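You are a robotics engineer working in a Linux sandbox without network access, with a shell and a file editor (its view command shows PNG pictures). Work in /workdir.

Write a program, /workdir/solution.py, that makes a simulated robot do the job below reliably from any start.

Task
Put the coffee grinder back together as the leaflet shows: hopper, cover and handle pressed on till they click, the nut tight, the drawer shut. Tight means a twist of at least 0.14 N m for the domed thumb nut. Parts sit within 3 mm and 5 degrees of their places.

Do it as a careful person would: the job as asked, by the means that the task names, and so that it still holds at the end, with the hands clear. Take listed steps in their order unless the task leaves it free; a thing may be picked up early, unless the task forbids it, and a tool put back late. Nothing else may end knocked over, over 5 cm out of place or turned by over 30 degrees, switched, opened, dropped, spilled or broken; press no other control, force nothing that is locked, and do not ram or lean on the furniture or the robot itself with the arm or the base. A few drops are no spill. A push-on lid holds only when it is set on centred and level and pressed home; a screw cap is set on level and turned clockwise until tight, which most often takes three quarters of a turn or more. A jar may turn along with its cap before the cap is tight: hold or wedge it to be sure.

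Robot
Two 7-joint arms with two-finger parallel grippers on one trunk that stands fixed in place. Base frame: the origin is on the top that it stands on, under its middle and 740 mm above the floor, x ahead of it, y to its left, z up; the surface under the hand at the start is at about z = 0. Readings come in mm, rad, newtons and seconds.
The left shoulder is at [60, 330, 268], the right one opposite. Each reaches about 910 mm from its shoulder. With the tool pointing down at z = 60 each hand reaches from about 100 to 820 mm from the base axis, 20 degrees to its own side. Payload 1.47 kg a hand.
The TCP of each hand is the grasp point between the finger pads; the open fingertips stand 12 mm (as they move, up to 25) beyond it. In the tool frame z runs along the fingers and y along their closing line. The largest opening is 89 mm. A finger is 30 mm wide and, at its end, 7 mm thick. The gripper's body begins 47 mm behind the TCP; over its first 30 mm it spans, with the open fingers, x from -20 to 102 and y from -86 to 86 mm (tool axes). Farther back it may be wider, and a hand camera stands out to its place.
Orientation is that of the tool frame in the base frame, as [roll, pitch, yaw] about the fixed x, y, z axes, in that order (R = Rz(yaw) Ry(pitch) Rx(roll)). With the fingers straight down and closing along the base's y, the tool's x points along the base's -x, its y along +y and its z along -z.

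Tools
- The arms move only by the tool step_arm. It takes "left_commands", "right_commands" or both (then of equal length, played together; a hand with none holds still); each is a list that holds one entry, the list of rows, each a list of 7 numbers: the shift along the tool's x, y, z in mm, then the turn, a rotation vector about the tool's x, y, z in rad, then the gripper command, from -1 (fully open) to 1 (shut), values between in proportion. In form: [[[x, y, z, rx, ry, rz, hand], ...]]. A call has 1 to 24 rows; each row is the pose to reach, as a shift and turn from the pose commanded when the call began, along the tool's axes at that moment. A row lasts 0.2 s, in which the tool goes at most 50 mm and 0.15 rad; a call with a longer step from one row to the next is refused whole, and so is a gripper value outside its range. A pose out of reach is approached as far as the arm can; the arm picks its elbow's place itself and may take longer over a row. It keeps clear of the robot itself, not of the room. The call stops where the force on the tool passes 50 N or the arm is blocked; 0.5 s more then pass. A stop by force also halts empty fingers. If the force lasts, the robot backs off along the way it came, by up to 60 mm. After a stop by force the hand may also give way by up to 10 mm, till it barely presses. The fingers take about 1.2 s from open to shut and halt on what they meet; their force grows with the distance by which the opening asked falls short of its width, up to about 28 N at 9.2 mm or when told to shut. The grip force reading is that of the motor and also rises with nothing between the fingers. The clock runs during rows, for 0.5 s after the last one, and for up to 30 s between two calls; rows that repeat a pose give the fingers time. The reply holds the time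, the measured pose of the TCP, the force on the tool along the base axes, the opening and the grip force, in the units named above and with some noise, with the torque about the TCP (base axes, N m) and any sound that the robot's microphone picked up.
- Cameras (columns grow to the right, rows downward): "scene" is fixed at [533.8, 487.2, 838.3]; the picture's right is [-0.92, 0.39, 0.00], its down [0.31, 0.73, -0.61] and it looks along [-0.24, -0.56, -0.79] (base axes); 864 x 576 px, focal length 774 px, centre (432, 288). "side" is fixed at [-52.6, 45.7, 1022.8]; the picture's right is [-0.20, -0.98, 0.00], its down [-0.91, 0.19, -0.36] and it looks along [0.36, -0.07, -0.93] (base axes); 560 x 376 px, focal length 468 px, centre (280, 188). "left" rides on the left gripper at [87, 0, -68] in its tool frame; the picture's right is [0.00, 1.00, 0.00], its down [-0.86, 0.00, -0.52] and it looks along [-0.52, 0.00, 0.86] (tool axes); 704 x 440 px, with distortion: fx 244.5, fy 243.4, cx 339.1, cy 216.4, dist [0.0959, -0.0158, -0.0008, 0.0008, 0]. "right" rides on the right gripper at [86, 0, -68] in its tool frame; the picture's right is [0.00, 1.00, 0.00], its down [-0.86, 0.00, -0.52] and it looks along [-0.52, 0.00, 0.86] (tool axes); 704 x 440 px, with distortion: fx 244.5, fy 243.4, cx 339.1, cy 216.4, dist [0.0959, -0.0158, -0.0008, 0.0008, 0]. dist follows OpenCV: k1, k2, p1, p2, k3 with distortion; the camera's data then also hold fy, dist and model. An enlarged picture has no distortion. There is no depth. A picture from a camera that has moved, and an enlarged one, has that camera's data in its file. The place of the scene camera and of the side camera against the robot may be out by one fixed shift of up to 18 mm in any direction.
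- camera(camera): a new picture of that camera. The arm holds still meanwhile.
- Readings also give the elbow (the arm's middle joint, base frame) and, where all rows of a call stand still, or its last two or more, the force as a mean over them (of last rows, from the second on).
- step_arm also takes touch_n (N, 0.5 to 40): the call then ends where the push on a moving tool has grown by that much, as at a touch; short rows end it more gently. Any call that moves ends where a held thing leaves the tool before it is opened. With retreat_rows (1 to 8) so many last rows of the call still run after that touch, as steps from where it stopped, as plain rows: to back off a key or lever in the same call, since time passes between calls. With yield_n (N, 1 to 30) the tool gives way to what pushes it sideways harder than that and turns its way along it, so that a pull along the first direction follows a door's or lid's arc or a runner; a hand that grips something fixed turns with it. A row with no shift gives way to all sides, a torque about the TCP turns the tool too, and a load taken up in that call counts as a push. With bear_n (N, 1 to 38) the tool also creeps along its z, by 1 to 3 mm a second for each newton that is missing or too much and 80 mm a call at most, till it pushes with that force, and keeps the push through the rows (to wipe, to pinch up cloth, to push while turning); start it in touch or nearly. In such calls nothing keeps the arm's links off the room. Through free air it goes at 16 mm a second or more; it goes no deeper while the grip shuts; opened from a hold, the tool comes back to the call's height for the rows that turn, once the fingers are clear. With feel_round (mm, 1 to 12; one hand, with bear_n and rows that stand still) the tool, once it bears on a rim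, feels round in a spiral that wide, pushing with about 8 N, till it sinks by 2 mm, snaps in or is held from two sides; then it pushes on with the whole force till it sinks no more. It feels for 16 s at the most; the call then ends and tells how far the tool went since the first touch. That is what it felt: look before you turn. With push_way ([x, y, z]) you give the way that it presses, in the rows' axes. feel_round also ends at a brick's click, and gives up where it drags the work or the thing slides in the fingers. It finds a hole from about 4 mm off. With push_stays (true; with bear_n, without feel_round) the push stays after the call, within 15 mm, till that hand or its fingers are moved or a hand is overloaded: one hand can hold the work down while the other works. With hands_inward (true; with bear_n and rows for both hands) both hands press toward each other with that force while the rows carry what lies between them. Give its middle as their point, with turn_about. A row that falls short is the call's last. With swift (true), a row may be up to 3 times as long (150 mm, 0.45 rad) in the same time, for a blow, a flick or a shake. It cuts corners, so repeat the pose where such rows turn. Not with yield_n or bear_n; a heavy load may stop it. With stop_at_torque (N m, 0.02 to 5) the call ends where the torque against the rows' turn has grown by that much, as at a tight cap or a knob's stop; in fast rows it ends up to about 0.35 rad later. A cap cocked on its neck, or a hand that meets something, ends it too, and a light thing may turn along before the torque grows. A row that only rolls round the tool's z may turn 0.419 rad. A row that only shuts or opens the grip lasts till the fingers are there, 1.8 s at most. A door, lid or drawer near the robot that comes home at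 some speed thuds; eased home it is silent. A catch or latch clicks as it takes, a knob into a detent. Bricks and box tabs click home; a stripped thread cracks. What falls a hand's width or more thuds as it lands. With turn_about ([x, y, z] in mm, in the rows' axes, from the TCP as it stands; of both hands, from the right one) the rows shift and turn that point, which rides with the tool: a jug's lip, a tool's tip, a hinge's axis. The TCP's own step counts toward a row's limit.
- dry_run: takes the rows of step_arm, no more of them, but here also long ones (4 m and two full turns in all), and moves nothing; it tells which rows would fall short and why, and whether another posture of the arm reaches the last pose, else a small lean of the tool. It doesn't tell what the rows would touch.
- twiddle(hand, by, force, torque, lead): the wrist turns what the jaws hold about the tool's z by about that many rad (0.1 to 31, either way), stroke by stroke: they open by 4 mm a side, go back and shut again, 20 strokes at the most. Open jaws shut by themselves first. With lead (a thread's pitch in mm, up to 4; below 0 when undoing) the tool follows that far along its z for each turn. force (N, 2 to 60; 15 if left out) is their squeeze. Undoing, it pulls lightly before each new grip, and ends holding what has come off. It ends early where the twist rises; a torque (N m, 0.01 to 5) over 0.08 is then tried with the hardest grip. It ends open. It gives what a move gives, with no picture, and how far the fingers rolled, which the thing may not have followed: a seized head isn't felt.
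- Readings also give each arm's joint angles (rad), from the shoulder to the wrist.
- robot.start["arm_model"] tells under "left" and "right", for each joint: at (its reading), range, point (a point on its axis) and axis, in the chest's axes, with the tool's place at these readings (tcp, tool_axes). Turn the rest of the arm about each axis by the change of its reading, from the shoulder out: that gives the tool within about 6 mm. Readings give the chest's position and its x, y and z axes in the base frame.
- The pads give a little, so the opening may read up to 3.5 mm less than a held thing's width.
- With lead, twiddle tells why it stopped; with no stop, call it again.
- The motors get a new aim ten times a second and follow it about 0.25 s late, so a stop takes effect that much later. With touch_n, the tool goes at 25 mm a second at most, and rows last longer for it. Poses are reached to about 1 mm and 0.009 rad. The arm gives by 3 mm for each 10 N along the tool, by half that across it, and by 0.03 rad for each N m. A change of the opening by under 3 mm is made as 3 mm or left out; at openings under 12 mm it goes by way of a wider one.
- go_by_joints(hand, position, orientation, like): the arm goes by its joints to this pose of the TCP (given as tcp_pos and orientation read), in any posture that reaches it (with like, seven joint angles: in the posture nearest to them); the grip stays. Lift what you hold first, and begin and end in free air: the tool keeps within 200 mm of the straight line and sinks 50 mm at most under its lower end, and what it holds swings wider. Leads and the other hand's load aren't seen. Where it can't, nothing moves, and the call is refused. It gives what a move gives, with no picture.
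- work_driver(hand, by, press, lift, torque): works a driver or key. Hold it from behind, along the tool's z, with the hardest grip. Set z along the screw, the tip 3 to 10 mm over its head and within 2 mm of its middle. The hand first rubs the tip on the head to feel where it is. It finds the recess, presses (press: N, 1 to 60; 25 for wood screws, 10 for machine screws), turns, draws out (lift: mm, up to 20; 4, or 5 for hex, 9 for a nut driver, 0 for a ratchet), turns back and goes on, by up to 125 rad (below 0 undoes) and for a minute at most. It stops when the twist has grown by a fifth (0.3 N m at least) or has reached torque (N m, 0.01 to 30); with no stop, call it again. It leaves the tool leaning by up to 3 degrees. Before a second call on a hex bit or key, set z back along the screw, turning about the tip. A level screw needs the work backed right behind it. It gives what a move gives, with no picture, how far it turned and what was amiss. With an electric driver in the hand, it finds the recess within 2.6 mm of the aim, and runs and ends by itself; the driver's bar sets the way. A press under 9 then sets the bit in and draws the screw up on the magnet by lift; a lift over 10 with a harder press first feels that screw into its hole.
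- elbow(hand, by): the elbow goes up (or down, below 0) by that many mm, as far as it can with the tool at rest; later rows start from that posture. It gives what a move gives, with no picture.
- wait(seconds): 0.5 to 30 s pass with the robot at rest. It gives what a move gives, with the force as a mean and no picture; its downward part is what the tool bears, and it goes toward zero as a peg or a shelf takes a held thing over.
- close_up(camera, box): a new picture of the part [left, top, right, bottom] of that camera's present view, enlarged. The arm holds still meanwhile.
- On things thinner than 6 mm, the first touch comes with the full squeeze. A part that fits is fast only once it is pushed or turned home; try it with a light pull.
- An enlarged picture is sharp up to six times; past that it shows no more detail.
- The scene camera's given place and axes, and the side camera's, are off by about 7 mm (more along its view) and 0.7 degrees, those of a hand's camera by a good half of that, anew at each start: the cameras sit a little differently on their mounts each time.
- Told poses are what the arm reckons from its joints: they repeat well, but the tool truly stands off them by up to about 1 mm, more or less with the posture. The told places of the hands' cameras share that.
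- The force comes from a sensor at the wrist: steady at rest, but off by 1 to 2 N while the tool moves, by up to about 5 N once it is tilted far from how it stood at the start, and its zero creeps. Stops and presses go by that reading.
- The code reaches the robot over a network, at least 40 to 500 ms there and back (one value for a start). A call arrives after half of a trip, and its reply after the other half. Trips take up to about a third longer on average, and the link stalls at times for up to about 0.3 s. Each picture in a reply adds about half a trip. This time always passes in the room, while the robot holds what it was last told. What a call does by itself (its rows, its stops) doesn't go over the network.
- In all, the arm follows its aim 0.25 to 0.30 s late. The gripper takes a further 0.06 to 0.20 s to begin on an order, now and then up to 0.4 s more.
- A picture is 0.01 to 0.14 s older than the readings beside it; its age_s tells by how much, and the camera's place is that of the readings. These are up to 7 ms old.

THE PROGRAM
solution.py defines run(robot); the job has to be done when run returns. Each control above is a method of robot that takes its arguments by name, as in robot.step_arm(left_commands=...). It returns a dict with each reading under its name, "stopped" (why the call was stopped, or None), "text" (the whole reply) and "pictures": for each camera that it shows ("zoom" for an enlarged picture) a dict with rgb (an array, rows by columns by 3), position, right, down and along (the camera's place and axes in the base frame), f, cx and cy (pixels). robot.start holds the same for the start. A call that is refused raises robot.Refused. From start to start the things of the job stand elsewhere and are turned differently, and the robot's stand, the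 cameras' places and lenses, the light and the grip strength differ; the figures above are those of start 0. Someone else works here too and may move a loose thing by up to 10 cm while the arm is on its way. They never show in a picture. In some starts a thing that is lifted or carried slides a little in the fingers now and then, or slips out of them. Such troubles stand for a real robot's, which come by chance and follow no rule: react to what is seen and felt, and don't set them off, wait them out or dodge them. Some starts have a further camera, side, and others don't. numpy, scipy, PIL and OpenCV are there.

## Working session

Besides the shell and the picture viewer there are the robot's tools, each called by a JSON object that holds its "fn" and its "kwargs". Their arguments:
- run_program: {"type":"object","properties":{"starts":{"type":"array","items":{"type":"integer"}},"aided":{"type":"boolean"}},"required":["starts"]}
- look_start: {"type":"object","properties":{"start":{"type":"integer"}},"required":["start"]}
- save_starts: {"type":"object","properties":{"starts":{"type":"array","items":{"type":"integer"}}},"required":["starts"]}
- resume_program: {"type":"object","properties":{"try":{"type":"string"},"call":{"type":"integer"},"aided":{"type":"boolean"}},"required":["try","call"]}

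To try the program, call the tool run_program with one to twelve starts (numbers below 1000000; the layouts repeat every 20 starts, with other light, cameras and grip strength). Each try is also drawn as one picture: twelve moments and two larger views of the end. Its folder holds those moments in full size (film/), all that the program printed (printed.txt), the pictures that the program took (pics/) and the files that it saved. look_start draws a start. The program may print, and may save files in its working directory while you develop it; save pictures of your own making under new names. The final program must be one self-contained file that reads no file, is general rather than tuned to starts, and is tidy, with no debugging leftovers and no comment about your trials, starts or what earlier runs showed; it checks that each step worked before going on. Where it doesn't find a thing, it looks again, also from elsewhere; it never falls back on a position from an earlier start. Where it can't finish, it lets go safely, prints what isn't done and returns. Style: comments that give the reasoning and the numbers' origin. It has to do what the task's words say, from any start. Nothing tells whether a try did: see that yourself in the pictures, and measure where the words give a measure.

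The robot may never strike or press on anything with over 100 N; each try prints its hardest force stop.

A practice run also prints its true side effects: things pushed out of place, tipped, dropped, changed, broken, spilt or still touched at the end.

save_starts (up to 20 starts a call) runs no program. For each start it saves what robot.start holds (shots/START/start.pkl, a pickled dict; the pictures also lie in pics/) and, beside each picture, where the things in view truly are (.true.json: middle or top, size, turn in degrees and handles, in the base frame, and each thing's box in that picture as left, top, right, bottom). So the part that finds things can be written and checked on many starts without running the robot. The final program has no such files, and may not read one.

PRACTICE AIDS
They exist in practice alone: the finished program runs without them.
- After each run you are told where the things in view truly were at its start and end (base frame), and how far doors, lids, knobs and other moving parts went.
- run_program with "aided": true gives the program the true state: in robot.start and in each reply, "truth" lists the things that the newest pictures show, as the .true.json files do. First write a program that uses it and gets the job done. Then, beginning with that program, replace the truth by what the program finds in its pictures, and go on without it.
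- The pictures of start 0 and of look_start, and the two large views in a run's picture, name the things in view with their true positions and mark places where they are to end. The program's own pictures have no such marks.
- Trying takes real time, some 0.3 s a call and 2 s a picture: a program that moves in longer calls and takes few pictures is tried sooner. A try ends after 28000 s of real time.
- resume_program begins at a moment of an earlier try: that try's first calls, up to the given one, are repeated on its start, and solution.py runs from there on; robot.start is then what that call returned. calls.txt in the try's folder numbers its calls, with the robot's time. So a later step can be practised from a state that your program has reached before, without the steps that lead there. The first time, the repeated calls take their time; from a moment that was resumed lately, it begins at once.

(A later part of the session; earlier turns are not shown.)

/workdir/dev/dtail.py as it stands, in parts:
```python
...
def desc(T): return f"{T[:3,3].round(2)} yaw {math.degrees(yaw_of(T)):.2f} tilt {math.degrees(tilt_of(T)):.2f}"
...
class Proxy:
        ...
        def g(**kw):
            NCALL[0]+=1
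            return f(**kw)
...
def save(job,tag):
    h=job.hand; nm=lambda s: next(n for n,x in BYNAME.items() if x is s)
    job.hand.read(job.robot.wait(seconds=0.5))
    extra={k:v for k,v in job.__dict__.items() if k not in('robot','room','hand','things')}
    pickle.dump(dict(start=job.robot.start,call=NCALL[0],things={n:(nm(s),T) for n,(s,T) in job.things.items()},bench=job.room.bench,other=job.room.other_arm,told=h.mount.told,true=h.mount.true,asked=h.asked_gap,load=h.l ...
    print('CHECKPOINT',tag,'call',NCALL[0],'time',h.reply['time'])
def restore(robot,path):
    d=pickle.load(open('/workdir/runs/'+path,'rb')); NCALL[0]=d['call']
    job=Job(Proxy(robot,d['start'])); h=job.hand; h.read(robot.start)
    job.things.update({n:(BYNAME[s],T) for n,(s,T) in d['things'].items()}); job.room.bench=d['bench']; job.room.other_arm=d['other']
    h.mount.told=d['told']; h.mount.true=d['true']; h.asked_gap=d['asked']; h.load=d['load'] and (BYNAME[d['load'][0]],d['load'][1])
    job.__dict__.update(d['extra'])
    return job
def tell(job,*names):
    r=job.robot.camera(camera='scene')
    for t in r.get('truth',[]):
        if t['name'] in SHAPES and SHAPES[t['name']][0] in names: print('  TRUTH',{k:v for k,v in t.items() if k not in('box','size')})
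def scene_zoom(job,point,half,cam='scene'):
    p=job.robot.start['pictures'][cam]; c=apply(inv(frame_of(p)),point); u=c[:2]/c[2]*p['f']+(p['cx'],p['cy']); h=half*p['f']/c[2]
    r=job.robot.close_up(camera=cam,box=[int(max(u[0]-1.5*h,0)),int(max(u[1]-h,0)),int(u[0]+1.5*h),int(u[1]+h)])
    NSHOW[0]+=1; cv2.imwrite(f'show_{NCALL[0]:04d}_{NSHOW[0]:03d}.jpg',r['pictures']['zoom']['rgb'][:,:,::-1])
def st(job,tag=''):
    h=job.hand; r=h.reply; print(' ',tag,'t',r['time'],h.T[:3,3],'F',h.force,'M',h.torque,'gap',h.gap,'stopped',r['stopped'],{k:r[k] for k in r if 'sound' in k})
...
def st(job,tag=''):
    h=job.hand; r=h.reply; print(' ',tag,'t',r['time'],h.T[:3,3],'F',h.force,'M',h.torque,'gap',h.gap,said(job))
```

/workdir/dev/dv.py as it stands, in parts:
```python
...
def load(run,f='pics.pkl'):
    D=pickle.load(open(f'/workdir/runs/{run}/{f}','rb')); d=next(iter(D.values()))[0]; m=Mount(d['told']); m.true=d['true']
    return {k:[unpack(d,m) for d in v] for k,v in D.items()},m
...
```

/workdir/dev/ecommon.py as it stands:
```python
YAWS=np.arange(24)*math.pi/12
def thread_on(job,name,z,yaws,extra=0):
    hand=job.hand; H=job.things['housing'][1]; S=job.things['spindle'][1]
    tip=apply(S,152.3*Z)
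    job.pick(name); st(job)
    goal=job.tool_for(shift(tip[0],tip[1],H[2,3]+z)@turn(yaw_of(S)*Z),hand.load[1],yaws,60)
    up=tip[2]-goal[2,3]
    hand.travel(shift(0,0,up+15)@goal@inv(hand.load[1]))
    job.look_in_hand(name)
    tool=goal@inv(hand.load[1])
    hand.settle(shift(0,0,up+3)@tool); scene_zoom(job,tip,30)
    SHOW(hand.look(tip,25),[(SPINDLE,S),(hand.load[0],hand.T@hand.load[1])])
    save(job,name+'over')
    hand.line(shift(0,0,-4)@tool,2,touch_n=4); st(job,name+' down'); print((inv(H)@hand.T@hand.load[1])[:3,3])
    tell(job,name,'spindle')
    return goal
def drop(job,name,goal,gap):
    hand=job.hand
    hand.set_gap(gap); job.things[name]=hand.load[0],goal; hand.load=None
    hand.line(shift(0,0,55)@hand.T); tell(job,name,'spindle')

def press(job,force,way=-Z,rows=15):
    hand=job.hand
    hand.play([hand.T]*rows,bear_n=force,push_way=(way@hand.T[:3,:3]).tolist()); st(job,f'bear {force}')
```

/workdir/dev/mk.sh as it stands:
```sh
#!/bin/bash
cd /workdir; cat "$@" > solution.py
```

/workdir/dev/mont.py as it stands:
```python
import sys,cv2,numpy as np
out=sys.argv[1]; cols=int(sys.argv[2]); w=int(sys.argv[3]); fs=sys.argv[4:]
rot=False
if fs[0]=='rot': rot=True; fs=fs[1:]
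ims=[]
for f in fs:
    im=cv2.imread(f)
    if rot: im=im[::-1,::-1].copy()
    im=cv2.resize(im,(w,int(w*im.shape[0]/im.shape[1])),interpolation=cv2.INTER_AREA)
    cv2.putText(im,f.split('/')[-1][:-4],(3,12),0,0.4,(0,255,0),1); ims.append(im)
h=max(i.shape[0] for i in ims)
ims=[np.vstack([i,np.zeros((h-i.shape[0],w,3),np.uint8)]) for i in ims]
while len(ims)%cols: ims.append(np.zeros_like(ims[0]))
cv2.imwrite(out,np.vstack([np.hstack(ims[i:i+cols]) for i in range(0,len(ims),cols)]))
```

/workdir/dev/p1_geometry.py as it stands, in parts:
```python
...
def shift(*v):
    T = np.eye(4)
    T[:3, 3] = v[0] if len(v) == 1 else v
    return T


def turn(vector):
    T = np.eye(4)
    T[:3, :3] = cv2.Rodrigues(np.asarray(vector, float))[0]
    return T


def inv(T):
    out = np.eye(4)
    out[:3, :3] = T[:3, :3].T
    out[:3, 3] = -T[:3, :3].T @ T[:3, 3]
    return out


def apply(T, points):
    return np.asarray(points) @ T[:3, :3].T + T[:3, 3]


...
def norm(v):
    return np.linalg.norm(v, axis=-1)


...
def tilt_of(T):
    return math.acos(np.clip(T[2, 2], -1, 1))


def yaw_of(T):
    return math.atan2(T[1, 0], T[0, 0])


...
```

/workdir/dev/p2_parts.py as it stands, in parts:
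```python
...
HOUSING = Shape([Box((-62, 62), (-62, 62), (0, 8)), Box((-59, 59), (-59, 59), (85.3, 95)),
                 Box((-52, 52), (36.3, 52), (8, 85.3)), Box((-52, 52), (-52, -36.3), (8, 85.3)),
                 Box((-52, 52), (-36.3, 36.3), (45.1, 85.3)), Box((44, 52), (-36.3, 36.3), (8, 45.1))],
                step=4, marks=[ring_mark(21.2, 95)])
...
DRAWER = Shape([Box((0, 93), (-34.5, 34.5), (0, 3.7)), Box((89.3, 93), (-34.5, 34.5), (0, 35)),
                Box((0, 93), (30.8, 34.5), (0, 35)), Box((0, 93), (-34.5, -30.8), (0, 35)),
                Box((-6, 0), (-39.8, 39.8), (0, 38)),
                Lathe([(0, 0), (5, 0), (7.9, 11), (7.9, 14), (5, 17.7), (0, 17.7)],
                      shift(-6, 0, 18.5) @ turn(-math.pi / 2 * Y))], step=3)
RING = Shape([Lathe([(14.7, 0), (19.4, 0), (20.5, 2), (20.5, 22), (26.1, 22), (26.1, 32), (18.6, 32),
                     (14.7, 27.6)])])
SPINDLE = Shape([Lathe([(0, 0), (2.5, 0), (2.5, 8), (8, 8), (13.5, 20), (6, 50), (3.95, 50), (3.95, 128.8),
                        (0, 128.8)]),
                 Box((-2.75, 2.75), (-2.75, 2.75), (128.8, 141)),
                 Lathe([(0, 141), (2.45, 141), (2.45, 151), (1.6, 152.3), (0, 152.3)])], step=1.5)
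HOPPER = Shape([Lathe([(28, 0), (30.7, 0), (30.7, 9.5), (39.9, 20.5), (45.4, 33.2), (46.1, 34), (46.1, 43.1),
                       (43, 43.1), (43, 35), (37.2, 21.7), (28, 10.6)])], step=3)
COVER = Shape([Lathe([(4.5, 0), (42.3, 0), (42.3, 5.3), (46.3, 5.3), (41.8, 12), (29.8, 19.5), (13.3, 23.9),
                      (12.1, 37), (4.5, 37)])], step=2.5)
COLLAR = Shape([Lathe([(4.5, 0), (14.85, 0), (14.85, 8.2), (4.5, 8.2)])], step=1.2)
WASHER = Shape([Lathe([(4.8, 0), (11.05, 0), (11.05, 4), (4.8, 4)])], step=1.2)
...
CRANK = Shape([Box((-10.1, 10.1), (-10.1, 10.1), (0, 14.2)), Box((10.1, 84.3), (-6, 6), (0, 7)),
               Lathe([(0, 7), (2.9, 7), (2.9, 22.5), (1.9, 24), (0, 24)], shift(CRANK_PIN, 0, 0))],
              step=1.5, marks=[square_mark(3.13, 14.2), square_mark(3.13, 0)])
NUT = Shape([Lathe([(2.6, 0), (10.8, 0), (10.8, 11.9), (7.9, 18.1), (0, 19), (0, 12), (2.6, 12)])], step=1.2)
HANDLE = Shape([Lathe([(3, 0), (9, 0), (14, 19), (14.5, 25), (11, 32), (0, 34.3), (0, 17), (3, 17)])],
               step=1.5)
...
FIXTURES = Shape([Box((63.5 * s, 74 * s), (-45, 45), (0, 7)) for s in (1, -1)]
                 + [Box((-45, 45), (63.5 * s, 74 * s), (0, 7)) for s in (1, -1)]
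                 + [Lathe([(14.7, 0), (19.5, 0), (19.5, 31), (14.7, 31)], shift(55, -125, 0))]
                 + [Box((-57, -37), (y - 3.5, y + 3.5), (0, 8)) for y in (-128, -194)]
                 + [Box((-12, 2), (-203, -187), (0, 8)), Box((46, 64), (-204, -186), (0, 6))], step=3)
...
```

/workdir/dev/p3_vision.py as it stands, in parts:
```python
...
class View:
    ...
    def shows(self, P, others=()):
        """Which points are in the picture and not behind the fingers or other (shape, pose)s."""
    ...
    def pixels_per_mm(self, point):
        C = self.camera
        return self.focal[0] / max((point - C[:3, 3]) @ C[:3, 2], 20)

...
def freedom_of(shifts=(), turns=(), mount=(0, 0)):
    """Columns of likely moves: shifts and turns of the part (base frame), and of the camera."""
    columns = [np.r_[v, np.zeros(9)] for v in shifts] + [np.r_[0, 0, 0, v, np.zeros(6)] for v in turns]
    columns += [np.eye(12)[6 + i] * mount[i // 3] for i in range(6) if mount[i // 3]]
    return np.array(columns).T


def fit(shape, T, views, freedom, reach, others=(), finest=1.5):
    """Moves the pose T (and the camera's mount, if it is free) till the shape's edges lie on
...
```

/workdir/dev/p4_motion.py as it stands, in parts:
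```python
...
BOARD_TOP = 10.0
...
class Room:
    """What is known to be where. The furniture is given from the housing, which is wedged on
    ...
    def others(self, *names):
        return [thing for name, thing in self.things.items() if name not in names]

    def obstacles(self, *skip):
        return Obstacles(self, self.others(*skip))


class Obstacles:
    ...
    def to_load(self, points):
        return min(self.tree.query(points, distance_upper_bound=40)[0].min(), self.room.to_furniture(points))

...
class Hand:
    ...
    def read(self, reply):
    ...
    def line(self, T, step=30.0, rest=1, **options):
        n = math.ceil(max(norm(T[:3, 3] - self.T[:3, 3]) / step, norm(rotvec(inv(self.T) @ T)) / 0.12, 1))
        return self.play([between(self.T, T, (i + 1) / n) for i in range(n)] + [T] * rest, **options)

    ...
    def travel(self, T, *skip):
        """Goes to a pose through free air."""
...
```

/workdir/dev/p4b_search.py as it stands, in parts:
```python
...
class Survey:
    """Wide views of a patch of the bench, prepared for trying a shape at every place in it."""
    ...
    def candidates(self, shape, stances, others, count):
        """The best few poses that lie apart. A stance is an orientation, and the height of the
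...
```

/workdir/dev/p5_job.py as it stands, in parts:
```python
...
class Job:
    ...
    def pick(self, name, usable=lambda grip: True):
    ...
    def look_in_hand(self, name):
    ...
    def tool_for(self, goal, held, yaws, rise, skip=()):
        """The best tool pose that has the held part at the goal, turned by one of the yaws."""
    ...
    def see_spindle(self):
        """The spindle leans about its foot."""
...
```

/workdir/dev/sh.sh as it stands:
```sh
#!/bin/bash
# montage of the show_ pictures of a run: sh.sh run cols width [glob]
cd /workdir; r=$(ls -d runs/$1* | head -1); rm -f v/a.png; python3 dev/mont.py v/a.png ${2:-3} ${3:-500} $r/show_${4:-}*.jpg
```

View /workdir/v/a.png

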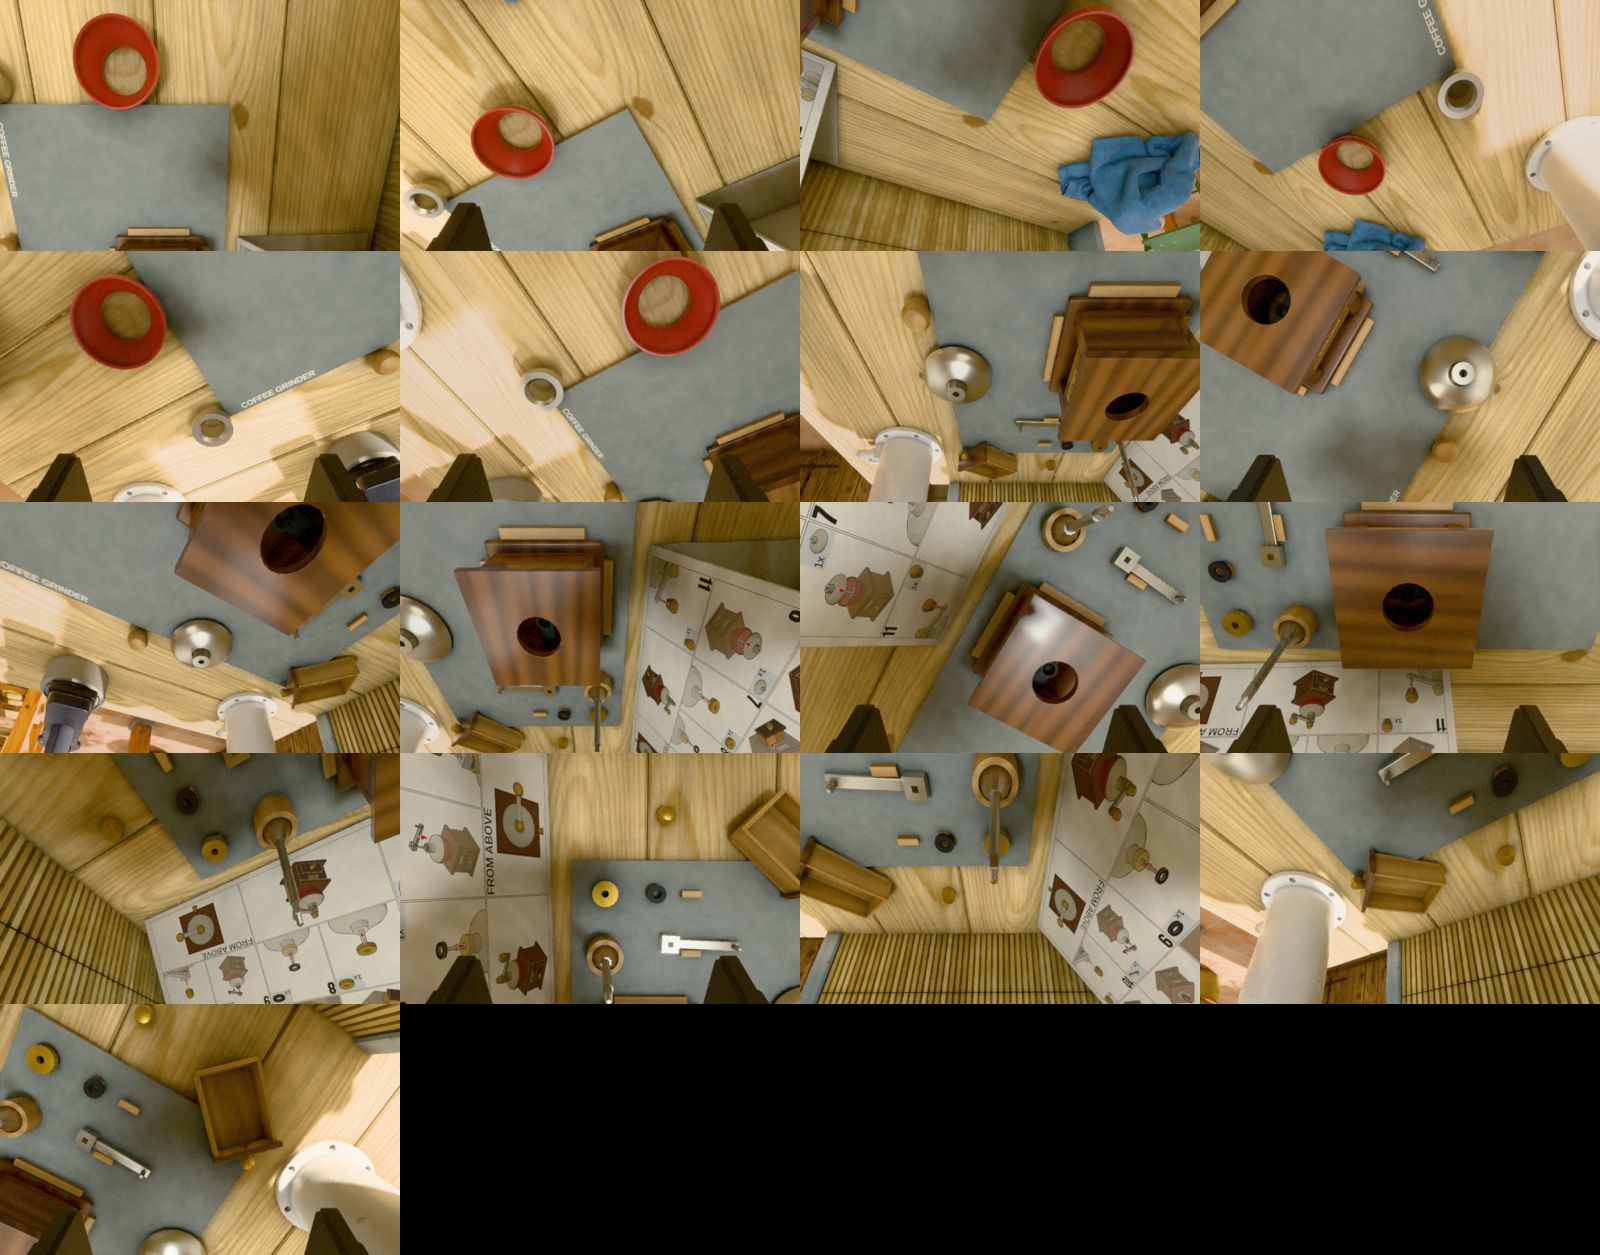

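```bash
cd /workdir; cat > dev/t11.py <<'EOF'
exec(open('/workdir/dev/dv.py').read())
np.set_printoptions(suppress=True,precision=2,linewidth=200)
NAMES={'grounds drawer':'drawer','burr ring':'ring','burr spindle':'spindle','knurled collar':'collar','fibre washer':'washer','grinder crank':'crank','bean hopper':'hopper','hopper cover':'cover','domed thumb nut':'nut','crank handle':'handle'}
P=dict(hopper=(HOPPER,1,(0,)),cover=(COVER,1,(0,)),drawer=(DRAWER,40,(0,)),ring=(RING,1,(0,)),crank=(CRANK,48,(0,)),collar=(COLLAR,1,(0,)),handle=(HANDLE,1,(0,)),washer=(WASHER,1,(0,)),nut=(NUT,1,(0,)))
def stances(room,xy,shape,yaws,roll):
    q=xy-room.bench[:2,3]; lo,hi=room.BOARD.lo[:2],room.BOARD.hi[:2]
    ground=room.ground(np.column_stack([xy,0*xy[:,0]])); table=room.bench[2,3]-BOARD_TOP
    beyond=np.column_stack([q-hi,lo-q]); side=beyond.argmax(1); out=beyond.max(1)
    near=cKDTree(apply(room.bench,FIXTURES.cloud)[:,:2]).query(xy)[0]<0.5*shape.radius+3
    res=[]
    for yaw in np.arange(yaws)*2*math.pi/yaws:
        R=(turn(yaw*Z)@turn(roll*X))[:3,:3]
        res.append((R,ground))
        if shape.radius<50 and shape is not RING: res.append((R,np.where(near,ground+7.5,np.nan)))
        for k,way in enumerate((X,Y,-X,-Y)):
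            for tilt in ((0.2,0.35) if yaws==1 else (0.17,)):
                res.append((turn(tilt*np.cross(Z,way))[:3,:3]@R,np.where((side==k)&(out>-12)&(out<0.6*shape.radius),table,np.nan)))
    return res
run=sys.argv[1]
V,m=load(run); meta=pickle.load(open(f'/workdir/runs/{run}/meta.pkl','rb')); H=meta['H']
tr={NAMES[t['name']]:t for t in json.load(open(f'/workdir/shots/{int(run.split("start")[1])%20}/pics/000_scene.true.json'))['things'] if t['name'] in NAMES}
room=Room(); room.bench=shift(H[:3,3]); room.things.update(housing=(HOUSING,H),spindle=(SPINDLE,room.bench@shift(55,-125,0)))
t=time.time(); S=Survey(V['survey'],(120,-470),(570,280)); print('maps',time.time()-t,[round(v.scale,1) for v in S.views])
for name,(shape,yaws,rolls) in P.items():
    if sys.argv[2:] and name not in sys.argv[2:]: continue
    t=time.time()
    c=S.candidates(shape,stances(room,S.xy,shape,yaws,0),room.others(),5); t1=time.time()-t
    print(name,tr[name]['centre'],tr[name]['yaw'],tr[name]['tilt'],'%.1fs'%t1); res=[]
    for s,T in c:
        mid=apply(T,shape.middle)
        vs=sorted([v for v in S.views if v.shows(mid[None]+[[0,0,5]],room.others()).all()],key=lambda v:-v.pixels_per_mm(mid))[:5]
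        T2,s2=fit(shape,T,vs,freedom_of([2.5*X,2.5*Y,2.5*Z],[0.06*X,0.06*Y]+([0.05*Z] if yaws>1 else [])),8,room.others(),finest=3)
        print('    %.3f'%s,mid,'->',apply(T2,shape.middle),'yaw %.0f tilt %.0f'%(math.degrees(yaw_of(T2)),math.degrees(tilt_of(T2))),'%.3f'%s2,len(vs),'  <<<' if norm(apply(T2,shape.middle)-tr[name]['centre'])<8 else ''); res.append((s2,T2))
    room.things[name]=shape,max(res,key=lambda r:r[0])[1]
    print('    fit %.1fs'%(time.time()-t-t1))
EOF
OMP_NUM_THREADS=1 python3 dev/t11.py 028_start9 > v/o1.txt & OMP_NUM_THREADS=1 python3 dev/t11.py 028_start7 > v/o2.txt; wait; cat v/o1.txt v/o2.txt
```

```text
maps 2.5066306591033936 [np.float64(1.4), np.float64(1.5), np.float64(1.4), np.float64(1.4), np.float64(1.5), np.float64(1.5), np.float64(1.4), np.float64(1.5), np.float64(1.4), np.float64(1.4), np.float64(1.5), np.float64(1.5), np.float64(1.4), np.float64(1.5), np.float64(1.4), np.float64(1.4), np.float64(1.5)]
hopper [337.0, 167.0, 22.0] 28.0 0 0.8s
    0.200 [336.   166.    21.23] -> [335.93 167.33  19.44] yaw -0 tilt 0 0.165 5   <<<
    0.046 [ 228.   -350.     26.89] -> [ 226.59 -349.77   25.29] yaw -0 tilt 18 0.032 5 
    0.042 [ 200.   -366.     21.23] -> [ 201.87 -365.26   23.58] yaw -0 tilt 4 0.031 5 
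    0.039 [ 512.   -406.     21.23] -> [ 512.36 -405.46   22.56] yaw 0 tilt 1 0.018 4 
    0.037 [ 148.   -366.     26.89] -> [ 147.   -360.98   28.89] yaw -0 tilt 10 0.022 5 
    fit 0.7s
cover [183.0, -144.0, 29.0] -176.0 0 0.9s
    0.208 [ 184.   -146.     28.18] -> [ 181.2  -145.41   27.18] yaw 0 tilt 1 0.280 5   <<<
    0.054 [ 176.   -322.     28.18] -> [ 174.14 -322.62   25.34] yaw 0 tilt 7 0.034 5 
    0.050 [ 372.   -270.     28.18] -> [ 373.02 -273.52   26.39] yaw -0 tilt 5 0.028 5 
    0.048 [ 160.   -130.     18.18] -> [ 159.52 -128.57   16.23] yaw -0 tilt 4 0.028 4 
    0.047 [172.   150.    18.18] -> [171.31 150.67  12.05] yaw -0 tilt 4 0.045 4 
    fit 0.6s
drawer [212.0, -352.0, 28.0] -136.0 8 6.5s
    0.151 [ 212.   -350.     29.51] -> [ 210.59 -352.46   24.54] yaw -46 tilt 10 0.190 5   <<<
    0.122 [ 228.   -362.     28.03] -> [ 222.9  -364.99   22.89] yaw 134 tilt 11 0.142 5 
    0.103 [ 208.   -362.     18.68] -> [ 206.14 -355.66   19.01] yaw -44 tilt 6 0.123 5 
    0.098 [ 220.   -370.     18.68] -> [ 220.72 -369.71   18.57] yaw 135 tilt 4 0.114 5 
    0.067 [ 408.   -378.     18.68] -> [ 412.11 -376.4    23.23] yaw -0 tilt 5 0.101 5 
    fit 0.8s
ring [172.0, 152.0, 16.0] -123.0 0 1.0s
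    0.191 [172.   150.    15.68] -> [170.93 151.47  14.87] yaw -0 tilt 0 0.400 4   <<<
    0.061 [460.   278.    15.68] -> [461.38 282.96  15.55] yaw -0 tilt 7 0.056 2 
    0.052 [ 556.   -434.     15.68] -> [ 556.44 -430.45   16.66] yaw -0 tilt 7 0.018 4 
    0.045 [ 248.   -434.     15.68] -> [ 247.97 -430.18   16.65] yaw -0 tilt 4 0.029 5 
    0.045 [ 188.   -310.     25.68] -> [ 188.11 -311.94   24.87] yaw -0 tilt 5 0.004 5 
    fit 0.6s
crank [312.0, -240.0, 22.0] 178.0 0 7.8s
    0.155 [ 312.   -242.     21.68] -> [ 310.67 -240.29   21.75] yaw 177 tilt 4 0.191 5   <<<
    0.088 [ 312.   -242.     21.68] -> [ 313.8  -240.65   21.07] yaw -1 tilt 6 0.063 5   <<<
    0.083 [ 352.   -206.     21.68] -> [ 352.13 -205.41   20.56] yaw 84 tilt 5 0.111 4 
    0.082 [292.   138.    11.68] -> [290.2  135.75  13.2 ] yaw -179 tilt 11 0.131 4 
    0.077 [ 292.   -242.     21.68] -> [ 292.25 -239.12   23.24] yaw -2 tilt 11 0.122 5 
    fit 0.7s
collar [425.0, -300.0, 20.0] -90.0 0 1.0s
    0.252 [ 424.   -298.     21.28] -> [ 424.82 -299.89   18.45] yaw -0 tilt 3 0.325 5   <<<
    0.203 [ 364.   -302.     13.78] -> [ 362.38 -299.53   13.49] yaw 0 tilt 9 0.064 5 
    0.165 [ 352.   -394.      3.78] -> [ 355.02 -398.19    0.56] yaw -0 tilt 6 0.068 5 
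    0.124 [172.   158.     3.78] -> [170.55 159.5    1.11] yaw 0 tilt 6 0.065 2 
    0.113 [ 324.   -302.     13.78] -> [ 319.97 -300.26   13.54] yaw -0 tilt 1 0.047 5 
    fit 0.6s
handle [152.0, -60.0, 17.0] 53.0 0 1.1s
    0.210 [ 180.   -146.     26.83] -> [ 181.5  -146.94   22.23] yaw 0 tilt 3 0.000 1 
    0.179 [152.   -58.    16.83] -> [150.45 -60.97  13.7 ] yaw 0 tilt 2 0.229 5   <<<
    0.111 [ 424.   -302.     26.83] -> [ 424.06 -300.16   17.23] yaw -0 tilt 4 0.143 5 
    0.109 [168.   150.    16.83] -> [169.76 149.84  16.56] yaw -1 tilt 21 0.221 4 
    0.092 [ 352.   -394.     16.83] -> [ 351.76 -394.3    16.51] yaw 0 tilt 4 0.063 5 
    fit 0.5s
washer [365.0, -300.0, 20.0] -90.0 0 1.1s
    0.240 [ 364.   -298.     19.18] -> [ 364.97 -300.15   17.78] yaw 0 tilt 3 0.260 5   <<<
    0.188 [ 352.   -394.      1.68] -> [ 352.38 -395.05    1.24] yaw 0 tilt 12 0.097 5 
    0.130 [480.   122.     1.68] -> [478.72 121.71   3.06] yaw -0 tilt 6 0.036 5 
    0.129 [ 324.   -302.     11.68] -> [ 323.87 -300.79   13.46] yaw 0 tilt 8 0.059 5 
    0.128 [168.    22.     5.32] -> [166.13  23.39   7.75] yaw -1 tilt 23 0.047 5 
    fit 0.6s
nut [352.0, -394.0, 10.0] -146.0 0 1.1s
    0.257 [ 352.   -394.      9.18] -> [ 351.83 -394.94    6.7 ] yaw 0 tilt 2 0.206 5   <<<
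    0.115 [ 180.   -146.     19.18] -> [ 180.   -146.     19.18] yaw 0 tilt 0 0.000 1 
    0.102 [ 324.   -302.     19.18] -> [ 321.77 -298.91   17.27] yaw -0 tilt 4 0.057 5 
    0.097 [480.   122.     9.18] -> [480.83 123.32   8.02] yaw -0 tilt 8 0.067 5 
    0.088 [512.   -90.     9.18] -> [510.38 -90.05  10.37] yaw 0 tilt 2 0.056 3 
    fit 0.6s
maps 2.279289484024048 [np.float64(1.4), np.float64(1.5), np.float64(1.4), np.float64(1.4), np.float64(1.4), np.float64(1.5), np.float64(1.4), np.float64(1.5), np.float64(1.4), np.float64(1.4), np.float64(1.5), np.float64(1.5), np.float64(1.4), np.float64(1.4), np.float64(1.4)]
hopper [516.0, 180.0, 27.0] -87.0 12 0.8s
    0.110 [516.   178.    27.66] -> [516.36 178.6   26.26] yaw -1 tilt 12 0.276 3   <<<
    0.037 [ 500. -454.   22.] -> [ 497.37 -452.74   21.49] yaw -0 tilt 6 0.030 1 
    0.036 [ 160. -262.   22.] -> [ 159.24 -261.17   22.05] yaw 0 tilt 3 0.040 3 
    0.035 [ 552. -110.   22.] -> [ 551.52 -111.12   22.03] yaw -0 tilt 8 0.026 2 
    0.031 [284.  98.  32.] -> [283.06  99.52  32.96] yaw 0 tilt 2 0.023 5 
    fit 0.5s
cover [297.0, 112.0, 29.0] 81.0 0 0.9s
    0.238 [296.   110.    28.95] -> [297.77 110.47  29.35] yaw -0 tilt 1 0.309 5   <<<
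    0.065 [252.   226.    18.95] -> [255.62 225.83  16.52] yaw 0 tilt 6 0.040 5 
    0.064 [524.   202.    32.33] -> [524.95 196.3   37.09] yaw 0 tilt 19 0.095 2 
    0.054 [536.   186.    32.33] -> [534.83 183.25  30.82] yaw 0 tilt 20 0.023 2 
    0.049 [ 248.   -470.     18.95] -> [ 248.   -470.     18.95] yaw 0 tilt 0 0.000 0 
    fit 0.4s
drawer [243.0, -288.0, 29.0] 134.0 0 6.6s
    0.156 [ 244.   -290.     29.45] -> [ 243.45 -289.09   27.8 ] yaw -136 tilt 1 0.258 5   <<<
    0.080 [ 224.   -306.     19.45] -> [ 229.57 -302.33   26.19] yaw 44 tilt 3 0.199 5 
    0.068 [ 228.   -302.     19.45] -> [ 235.54 -295.94   25.62] yaw -135 tilt 7 0.151 5 
    0.061 [ 200.   -330.     19.45] -> [ 203.14 -327.99   26.09] yaw 44 tilt 2 0.106 4 
    0.059 [ 568.   -342.     19.45] -> [ 570.33 -342.33   18.48] yaw -13 tilt 11 0.058 2 
    fit 0.6s
ring [279.0, -48.0, 26.0] 119.0 0 1.0s
    0.226 [280.   -50.    26.45] -> [279.45 -50.12  26.54] yaw -0 tilt 1 0.306 5   <<<
    0.058 [ 568.   -342.     16.45] -> [ 570.76 -343.37   16.01] yaw 0 tilt 8 0.067 2 
    0.045 [504.   170.    26.45] -> [503.31 169.27  28.88] yaw 0 tilt 6 0.009 3 
    0.039 [252.   238.    16.45] -> [251.19 239.73  16.38] yaw 0 tilt 2 0.020 5 
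    0.038 [ 268.   -346.     16.45] -> [ 267.64 -344.61   19.89] yaw -0 tilt 3 0.019 4 
    fit 0.6s
crank [389.0, -271.0, 24.0] -112.0 42 8.4s
    0.097 [ 188.   -290.     18.49] -> [ 194.5  -291.89   25.55] yaw 55 tilt 16 0.033 2 
    0.096 [ 388.   -270.     22.45] -> [ 385.64 -271.81   24.3 ] yaw -112 tilt 9 0.194 5   <<<
    0.085 [ 464.   -302.     13.98] -> [ 463.56 -300.28   11.2 ] yaw 2 tilt 7 0.089 5 
    0.085 [308.   186.    12.45] -> [304.1  185.35  12.11] yaw -2 tilt 5 0.103 5 
    0.082 [284.   186.    12.45] -> [282.48 186.01  11.39] yaw -178 tilt 5 0.080 5 
    fit 0.7s
collar [475.0, -250.0, 20.0] -90.0 0 1.1s
    0.261 [ 476.   -250.     22.05] -> [ 476.24 -251.99   19.94] yaw -0 tilt 2 0.341 5   <<<
    0.147 [248.   230.     4.55] -> [248.1  232.08   5.78] yaw -0 tilt 5 0.115 5 
    0.147 [ 504.   -310.      4.55] -> [ 502.65 -306.96    8.77] yaw -0 tilt 4 0.082 5 
    0.132 [ 440.   -262.     14.55] -> [ 444.95 -260.68   13.66] yaw -0 tilt 11 0.050 5 
    0.102 [ 376.   -182.     14.55] -> [ 375.77 -180.99   11.5 ] yaw -0 tilt 4 0.019 5 
    fit 0.7s
handle [248.0, 229.0, 17.0] -38.0 0 1.1s
    0.261 [252.  226.   17.6] -> [248.42 228.72  15.49] yaw 0 tilt 2 0.424 5   <<<
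    0.116 [ 468.  -250.    27.6] -> [ 475.12 -252.1    17.42] yaw 0 tilt 3 0.128 5 
    0.075 [280.  -50.   27.6] -> [278.87 -50.82  32.8 ] yaw -0 tilt 4 0.094 5 
    0.067 [ 500.  -310.    17.6] -> [ 501.53 -311.     13.99] yaw 0 tilt 10 0.102 5 
    0.063 [ 396.  -306.    17.6] -> [ 395.88 -305.52   20.86] yaw -0 tilt 1 0.057 5 
    fit 0.6s
washer [439.0, -258.0, 12.0] -91.0 0 1.0s
    0.238 [ 440.   -262.     12.45] -> [ 440.27 -260.62   11.65] yaw 0 tilt 5 0.253 5   <<<
    0.165 [ 480.   -250.     19.95] -> [ 475.29 -252.29   24.39] yaw -1 tilt 12 0.061 5 
    0.148 [ 504.   -310.      2.45] -> [ 505.75 -311.63    0.15] yaw 1 tilt 17 0.138 5 
    0.135 [220.   146.     6.09] -> [224.68 144.77   9.7 ] yaw 0 tilt 28 0.068 5 
    0.134 [ 180.   -106.      2.45] -> [ 183.93 -112.4     1.85] yaw 0 tilt 2 0.009 5 
    fit 0.6s
nut [502.0, -309.0, 10.0] -59.0 0 1.1s
    0.227 [ 504.   -310.      9.95] -> [ 503.05 -311.59    8.98] yaw 0 tilt 2 0.221 5   <<<
    0.174 [ 436.   -262.     19.95] -> [ 438.71 -260.44   18.9 ] yaw 0 tilt 15 0.052 5 
    0.127 [ 376.   -182.     19.95] -> [ 374.3  -181.85   19.27] yaw 0 tilt 2 0.046 5 
    0.085 [352.   -90.    19.95] -> [351.53 -89.49  19.14] yaw 0 tilt 3 0.062 4 
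    0.080 [504.   190.     9.95] -> [501.73 189.53   9.49] yaw -0 tilt 8 0.089 3 
    fit 0.6s
```

```bash
cd /workdir; cat > dev/e15.py <<'EOF'
def run(robot):
    job=restore(robot,'025_start6/ck_washer.pkl'); hand=job.hand
    H=job.things['housing'][1]; tell(job,'crank','washer','collar','cover','hopper')
    job.pick('crank',lambda g: abs(g.pose[0,1])>0.3); st(job)
    for x,y in itertools.product((-150,-120,-180),(-40,0,-80,40)):
        goal=job.tool_for(H@shift(x,y,0),hand.load[1],[-math.pi/2,math.pi,0,math.pi/2],50)
        if goal is not None and job.room.obstacles().to_load(apply(goal,CRANK.cloud))>15: break
    print('stage',desc(goal))
    hand.travel(shift(0,0,30)@goal@inv(hand.load[1])); job.look_in_hand('crank')
    hand.line(shift(0,0,-4)@goal@inv(hand.load[1]),3,touch_n=4); st(job,'staged')
    drop(job,'crank',hand.T@hand.load[1],20)
    job.things['crank']=CRANK,goal
    job.see_spindle()
    save(job,'staged')
    goal=thread_on(job,'crank',180.2,[0])
    save(job,'crankdown')
EOF
dev/mk.sh dev/p[1-5]*.py dev/dtail.py dev/ecommon.py dev/e15.py
```

```text
(no output)
```

{"fn": "resume_program", "kwargs": {"try": "025_start6", "call": 333, "aided": true}}

```text
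start 6: the program ran to its end; ended at 486 s after 60 calls; force stops 0; side effects: box grinder crank is still touched; picture: runs/029_start6/film.png
truly, at the start (base frame, mm): grounds drawer middle [256.0, -319.0, 29.0], turned 98.0 degrees; burr ring middle [173.0, 72.0, 26.0], turned 12.0 degrees; burr spindle middle [425.0, -230.0, 86.0], turned -90.0 degrees; knurled collar middle [425.0, -300.0, 20.0], turned -90.0 degrees; fibre washer middle [365.0, -300.0, 20.0], turned -90.0 degrees; grinder crank middle [397.0, -364.0, 12.0], turned -169.0 degrees; bean hopper middle [425.0, 26.0, 32.0], turned 165.0 degrees; hopper cover middle [293.0, 65.0, 29.0], turned -90.0 degrees; domed thumb nut middle [370.0, -230.0, 20.0], turned -90.0 degrees; crank handle middle [236.0, 163.0, 17.0], turned 17.0 degrees; grinder housing middle [370.0, -105.0, 58.0], turned -90.0 degrees; blue hand towel middle [158.0, -537.0, 585.0], its own corners [[285.0, -536.0, 433.0], [48.0, -529.0, 444.0], [23.0, -540.0, 456.0], [293.0, -547.0, 461.0]], 6% lying open; coffee grinder leaflet middle [586.0, -257.0, 133.0], turned -91.0 degrees; coffee grinder work board middle [315.0, -105.0, 21.0], turned -90.0 degrees
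truly, at the end (base frame, mm): grounds drawer middle [353.0, -104.0, 39.0], turned -90.0 degrees; burr ring middle [369.0, -105.0, 99.0], turned 4.0 degrees; burr spindle middle [370.0, -105.0, 139.0], turned -88.0 degrees; knurled collar middle [370.0, -105.0, 182.0], turned -40.0 degrees; fibre washer middle [370.0, -105.0, 189.0], turned -130.0 degrees; grinder crank middle [372.0, -142.0, 203.0], turned -88.0 degrees; bean hopper middle [370.0, -104.0, 127.0], turned -69.0 degrees; hopper cover middle [370.0, -104.0, 160.0], turned -120.0 degrees; domed thumb nut middle [370.0, -230.0, 20.0], turned -90.0 degrees; crank handle middle [236.0, 163.0, 17.0], turned 17.0 degrees; grinder housing middle [370.0, -104.0, 58.0], turned -90.0 degrees; coffee grinder work board middle [315.0, -105.0, 21.0], turned -90.0 degrees; blue hand towel middle [158.0, -537.0, 585.0], its own corners [[285.0, -536.0, 433.0], [48.0, -529.0, 444.0], [23.0, -540.0, 456.0], [293.0, -547.0, 461.0]], 6% lying open; coffee grinder leaflet middle [586.0, -257.0, 133.0], turned -91.0 degrees
  TRUTH {'name': 'knurled collar', 'centre': [370.0, -105.0, 182.0], 'yaw': -40.0, 'tilt': 0, 'foot_top_z': [178.0, 187.0]}
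  TRUTH {'name': 'fibre washer', 'centre': [370.0, -105.0, 189.0], 'yaw': -130.0, 'tilt': 0, 'foot_top_z': [187.0, 191.0]}
  TRUTH {'name': 'grinder crank', 'centre': [397.0, -364.0, 12.0], 'yaw': -169.0, 'tilt': 0, 'foot_top_z': [0.0, 24.0]}
  TRUTH {'name': 'bean hopper', 'centre': [370.0, -104.0, 127.0], 'yaw': -69.0, 'tilt': 0, 'foot_top_z': [105.0, 148.0]}
  TRUTH {'name': 'hopper cover', 'centre': [370.0, -104.0, 160.0], 'yaw': -120.0, 'tilt': 0, 'foot_top_z': [141.0, 178.0]}
crank seen [ 433.34 -354.96    0.  ] yaw -168.55 tilt 0.00 0.36 lean 0.2
gap 6.0 [-0.2 -0.4  0.2]
lifted 6.0 [ 0.  -0.5 -1.2]
crank in hand [-0.45 -0.72  0.3 ] [-0.46  0.08 -0.77] 0.46
   t 429.1 [ 356.9 -368.1   86.6] F [ 0.  -0.5 -1.2] M [0.08 0.02 0.03] gap 6.0 
stage [ 221.07 -145.1    11.11] yaw 90.35 tilt 0.00
crank in hand [ 0.6   0.2  -0.52] [-0.28 -1.03  1.74] 0.55
  staged t 438.9 [222.8 -67.7  46.2] F [-0.1  0.   0.3] M [0.06 0.01 0.  ] gap 6.0 stopped in row 13 (left hand): TOUCH
  TRUTH {'name': 'burr spindle', 'centre': [370.0, -104.0, 139.0], 'yaw': -88.0, 'tilt': 0, 'foot_top_z': [63.0, 215.0]}
  TRUTH {'name': 'grinder crank', 'centre': [221.0, -109.0, 22.0], 'yaw': 91.0, 'tilt': 0, 'foot_top_z': [10.0, 34.0]}
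spindle [-0.21 -0.06 52.56] yaw -87.90 tilt 0.40 tip [ -1.275  -0.211 204.854] 0.26
CHECKPOINT staged call 365 time 452.2
crank seen [ 221.48 -144.85   11.11] yaw 91.36 tilt 0.00 0.41 lean 0
gap 20.0 [-0.2 -0.7 -0.7]
lifted 20.0 [-0.1 -0.3 -1.5]
crank in hand [ 1.28 -0.36 -0.94] [ 0.34 -0.48  0.43] 0.48
   t 467.9 [ 221.5 -145.    89.1] F [-0.1 -0.3 -1.5] M [ 0.03 -0.02  0.01] gap 20.0 
crank in hand [-2.21 -0.96 -2.24] [-0.22  4.06 -0.06] 0.35
CHECKPOINT crankover call 390 time 480.7
  crank down t 484.6 [ 370.6 -104.7  220.8] F [-0.4 -0.1  0.1] M [ 0.08 -0.04  0.02] gap 20.0 stopped in row 17 (left hand): TOUCH
[ -1.372  -0.762 180.493]
  TRUTH {'name': 'burr spindle', 'centre': [370.0, -105.0, 139.0], 'yaw': -88.0, 'tilt': 1, 'foot_top_z': [63.0, 215.0]}
  TRUTH {'name': 'grinder crank', 'centre': [372.0, -142.0, 203.0], 'yaw': -88.0, 'tilt': 0, 'foot_top_z': [190.0, 215.0]}
CHECKPOINT crankdown call 393 time 485.9
```

```bash
cd /workdir; cut -c1-170 runs/029_start6/printed.txt | head -34; dev/sh.sh 029 3 500
```

```text
  TRUTH {'name': 'knurled collar', 'centre': [370.0, -105.0, 182.0], 'yaw': -40.0, 'tilt': 0, 'foot_top_z': [178.0, 187.0]}
  TRUTH {'name': 'fibre washer', 'centre': [370.0, -105.0, 189.0], 'yaw': -130.0, 'tilt': 0, 'foot_top_z': [187.0, 191.0]}
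  TRUTH {'name': 'grinder crank', 'centre': [397.0, -364.0, 12.0], 'yaw': -169.0, 'tilt': 0, 'foot_top_z': [0.0, 24.0]}
  TRUTH {'name': 'bean hopper', 'centre': [370.0, -104.0, 127.0], 'yaw': -69.0, 'tilt': 0, 'foot_top_z': [105.0, 148.0]}
  TRUTH {'name': 'hopper cover', 'centre': [370.0, -104.0, 160.0], 'yaw': -120.0, 'tilt': 0, 'foot_top_z': [141.0, 178.0]}
crank seen [ 433.34 -354.96    0.  ] yaw -168.55 tilt 0.00 0.36 lean 0.2
gap 6.0 [-0.2 -0.4  0.2]
lifted 6.0 [ 0.  -0.5 -1.2]
crank in hand [-0.45 -0.72  0.3 ] [-0.46  0.08 -0.77] 0.46
   t 429.1 [ 356.9 -368.1   86.6] F [ 0.  -0.5 -1.2] M [0.08 0.02 0.03] gap 6.0 
stage [ 221.07 -145.1    11.11] yaw 90.35 tilt 0.00
crank in hand [ 0.6   0.2  -0.52] [-0.28 -1.03  1.74] 0.55
  staged t 438.9 [222.8 -67.7  46.2] F [-0.1  0.   0.3] M [0.06 0.01 0.  ] gap 6.0 stopped in row 13 (left hand): TOUCH
  TRUTH {'name': 'burr spindle', 'centre': [370.0, -104.0, 139.0], 'yaw': -88.0, 'tilt': 0, 'foot_top_z': [63.0, 215.0]}
  TRUTH {'name': 'grinder crank', 'centre': [221.0, -109.0, 22.0], 'yaw': 91.0, 'tilt': 0, 'foot_top_z': [10.0, 34.0]}
spindle [-0.21 -0.06 52.56] yaw -87.90 tilt 0.40 tip [ -1.275  -0.211 204.854] 0.26
CHECKPOINT staged call 365 time 452.2
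crank seen [ 221.48 -144.85   11.11] yaw 91.36 tilt 0.00 0.41 lean 0
gap 20.0 [-0.2 -0.7 -0.7]
lifted 20.0 [-0.1 -0.3 -1.5]
crank in hand [ 1.28 -0.36 -0.94] [ 0.34 -0.48  0.43] 0.48
   t 467.9 [ 221.5 -145.    89.1] F [-0.1 -0.3 -1.5] M [ 0.03 -0.02  0.01] gap 20.0 
crank in hand [-2.21 -0.96 -2.24] [-0.22  4.06 -0.06] 0.35
CHECKPOINT crankover call 390 time 480.7
  crank down t 484.6 [ 370.6 -104.7  220.8] F [-0.4 -0.1  0.1] M [ 0.08 -0.04  0.02] gap 20.0 stopped in row 17 (left hand): TOUCH
[ -1.372  -0.762 180.493]
  TRUTH {'name': 'burr spindle', 'centre': [370.0, -105.0, 139.0], 'yaw': -88.0, 'tilt': 1, 'foot_top_z': [63.0, 215.0]}
  TRUTH {'name': 'grinder crank', 'centre': [372.0, -142.0, 203.0], 'yaw': -88.0, 'tilt': 0, 'foot_top_z': [190.0, 215.0]}
CHECKPOINT crankdown call 393 time 485.9
```

```bash
cd /workdir; cat > dev/e16.py <<'EOF'
def run(robot):
    job=restore(robot,'029_start6/ck_crankdown.pkl'); hand=job.hand
    H=job.things['housing'][1]
    S=job.things['spindle'][1]
    drop(job,'crank',H@shift(0,0,180.2)@turn(yaw_of(inv(H)@S)*Z),36)
    job.see_spindle()
    goal=thread_on(job,'nut',194,YAWS)
    save(job,'nutdown'); scene_zoom(job,apply(H,(0,0,200)),50)
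    for k in range(4):
        hand.read(job.robot.twiddle(hand='left',by=8,force=15,torque=0.2,lead=0.8)); st(job,'twiddle'); tell(job,'nut','crank','spindle')
        scene_zoom(job,apply(H,(0,0,200)),90)
EOF
dev/mk.sh dev/p[1-5]*.py dev/dtail.py dev/ecommon.py dev/e16.py
```

```text
(no output)
```

{"fn": "resume_program", "kwargs": {"try": "029_start6", "call": 393, "aided": true}}

```text
start 6: the program ran to its end; ended at 587 s after 53 calls; force stops 0; side effects: box grinder nut is still touched; picture: runs/030_start6/film.png
truly, at the start (base frame, mm): grounds drawer middle [256.0, -319.0, 29.0], turned 98.0 degrees; burr ring middle [173.0, 72.0, 26.0], turned 12.0 degrees; burr spindle middle [425.0, -230.0, 86.0], turned -90.0 degrees; knurled collar middle [425.0, -300.0, 20.0], turned -90.0 degrees; fibre washer middle [365.0, -300.0, 20.0], turned -90.0 degrees; grinder crank middle [397.0, -364.0, 12.0], turned -169.0 degrees; bean hopper middle [425.0, 26.0, 32.0], turned 165.0 degrees; hopper cover middle [293.0, 65.0, 29.0], turned -90.0 degrees; domed thumb nut middle [370.0, -230.0, 20.0], turned -90.0 degrees; crank handle middle [236.0, 163.0, 17.0], turned 17.0 degrees; grinder housing middle [370.0, -105.0, 58.0], turned -90.0 degrees; blue hand towel middle [158.0, -537.0, 585.0], its own corners [[285.0, -536.0, 433.0], [48.0, -529.0, 444.0], [23.0, -540.0, 456.0], [293.0, -547.0, 461.0]], 6% lying open; coffee grinder leaflet middle [586.0, -257.0, 133.0], turned -91.0 degrees; coffee grinder work board middle [315.0, -105.0, 21.0], turned -90.0 degrees
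truly, at the end (base frame, mm): grounds drawer middle [353.0, -104.0, 39.0], turned -90.0 degrees; burr spindle middle [370.0, -104.0, 139.0], turned -108.0 degrees; knurled collar middle [370.0, -104.0, 182.0], turned -40.0 degrees; fibre washer middle [370.0, -104.0, 189.0], turned -130.0 degrees; grinder crank middle [358.0, -140.0, 201.0], turned -108.0 degrees; bean hopper middle [370.0, -104.0, 127.0], turned -69.0 degrees; hopper cover middle [370.0, -104.0, 160.0], turned -120.0 degrees; domed thumb nut middle [370.0, -104.0, 219.0], turned 56.0 degrees; crank handle middle [236.0, 163.0, 17.0], turned 17.0 degrees; grinder housing middle [370.0, -104.0, 58.0], turned -90.0 degrees; coffee grinder work board middle [315.0, -105.0, 21.0], turned -90.0 degrees; blue hand towel middle [158.0, -537.0, 585.0], its own corners [[285.0, -536.0, 433.0], [48.0, -529.0, 444.0], [23.0, -540.0, 456.0], [293.0, -547.0, 461.0]], 6% lying open; coffee grinder leaflet middle [586.0, -257.0, 133.0], turned -91.0 degrees
and): TOUCH
[ -0.628  -0.315 202.724]
  TRUTH {'name': 'burr spindle', 'centre': [370.0, -105.0, 139.0], 'yaw': -88.0, 'tilt': 1, 'foot_top_z': [63.0, 215.0]}
  TRUTH {'name': 'domed thumb nut', 'centre': [372.0, -108.0, 225.0], 'yaw': -102.0, 'tilt': 1, 'foot_top_z': [215.0, 234.0]}
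CHECKPOINT nutdown call 433 time 534.3
  twiddle t 563.6 [ 374.4 -109.4  251.9] F [-0.5 -1.3  0.4] M [ 0.09 -0.07  0.  ] gap 0.0 fingers rolled: 3.857 | strokes: 3 | stopped: the grip shut on nothing
  TRUTH {'name': 'burr spindle', 'centre': [369.0, -104.0, 139.0], 'yaw': -108.0, 'tilt': 0, 'foot_top_z': [63.0, 215.0]}
  TRUTH {'name': 'grinder crank', 'centre': [358.0, -139.0, 201.0], 'yaw': -108.0, 'tilt': 4, 'foot_top_z': [185.0, 216.0]}
  TRUTH {'name': 'domed thumb nut', 'centre': [369.0, -104.0, 219.0], 'yaw': 56.0, 'tilt': 0, 'foot_top_z': [209.0, 228.0]}
  twiddle t 581.1 [ 374.2 -109.2  252. ] F [-0.2 -0.6 -0.5] M [ 0.11 -0.04  0.01] gap 12.7 fingers rolled: 0.017 | strokes: 2 | stopped: it turns too hard, or the strokes slip, at about 0.01 N m
  TRUTH {'name': 'burr spindle', 'centre': [369.0, -104.0, 139.0], 'yaw': -108.0, 'tilt': 0, 'foot_top_z': [63.0, 215.0]}
  TRUTH {'name': 'grinder crank', 'centre': [358.0, -140.0, 201.0], 'yaw': -108.0, 'tilt': 4, 'foot_top_z': [185.0, 216.0]}
  TRUTH {'name': 'domed thumb nut', 'centre': [369.0, -104.0, 219.0], 'yaw': 56.0, 'tilt': 0, 'foot_top_z': [209.0, 228.0]}
  twiddle t 583.9 [ 374.2 -109.2  252.1] F [-0.1 -0.7 -0.4] M [ 0.11 -0.02  0.01] gap 0.0 fingers rolled: 0.0 | strokes: 0 | stopped: the jaws are shut, and hold nothing
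  TRUTH {'name': 'burr spindle', 'centre': [370.0, -104.0, 139.0], 'yaw': -108.0, 'tilt': 0, 'foot_top_z': [63.0, 215.0]}
  TRUTH {'name': 'grinder crank', 'centre': [358.0, -140.0, 201.0], 'yaw': -108.0, 'tilt': 4, 'foot_top_z': [185.0, 216.0]}
  TRUTH {'name': 'domed thumb nut', 'centre': [370.0, -104.0, 219.0], 'yaw': 56.0, 'tilt': 0, 'foot_top_z': [209.0, 228.0]}
  twiddle t 586.4 [ 374.2 -109.2  252.1] F [-0.2 -0.7 -0.4] M [ 0.1  -0.03  0.01] gap 0.0 fingers rolled: 0.0 | strokes: 0 | stopped: the jaws are shut, and hold nothing
  TRUTH {'name': 'burr spindle', 'centre': [370.0, -104.0, 139.0], 'yaw': -108.0, 'tilt': 0, 'foot_top_z': [63.0, 215.0]}
  TRUTH {'name': 'grinder crank', 'centre': [358.0, -140.0, 201.0], 'yaw': -108.0, 'tilt': 4, 'foot_top_z': [185.0, 216.0]}
  TRUTH {'name': 'domed thumb nut', 'centre': [370.0, -104.0, 219.0], 'yaw': 56.0, 'tilt': 0, 'foot_top_z': [209.0, 228.0]}
```

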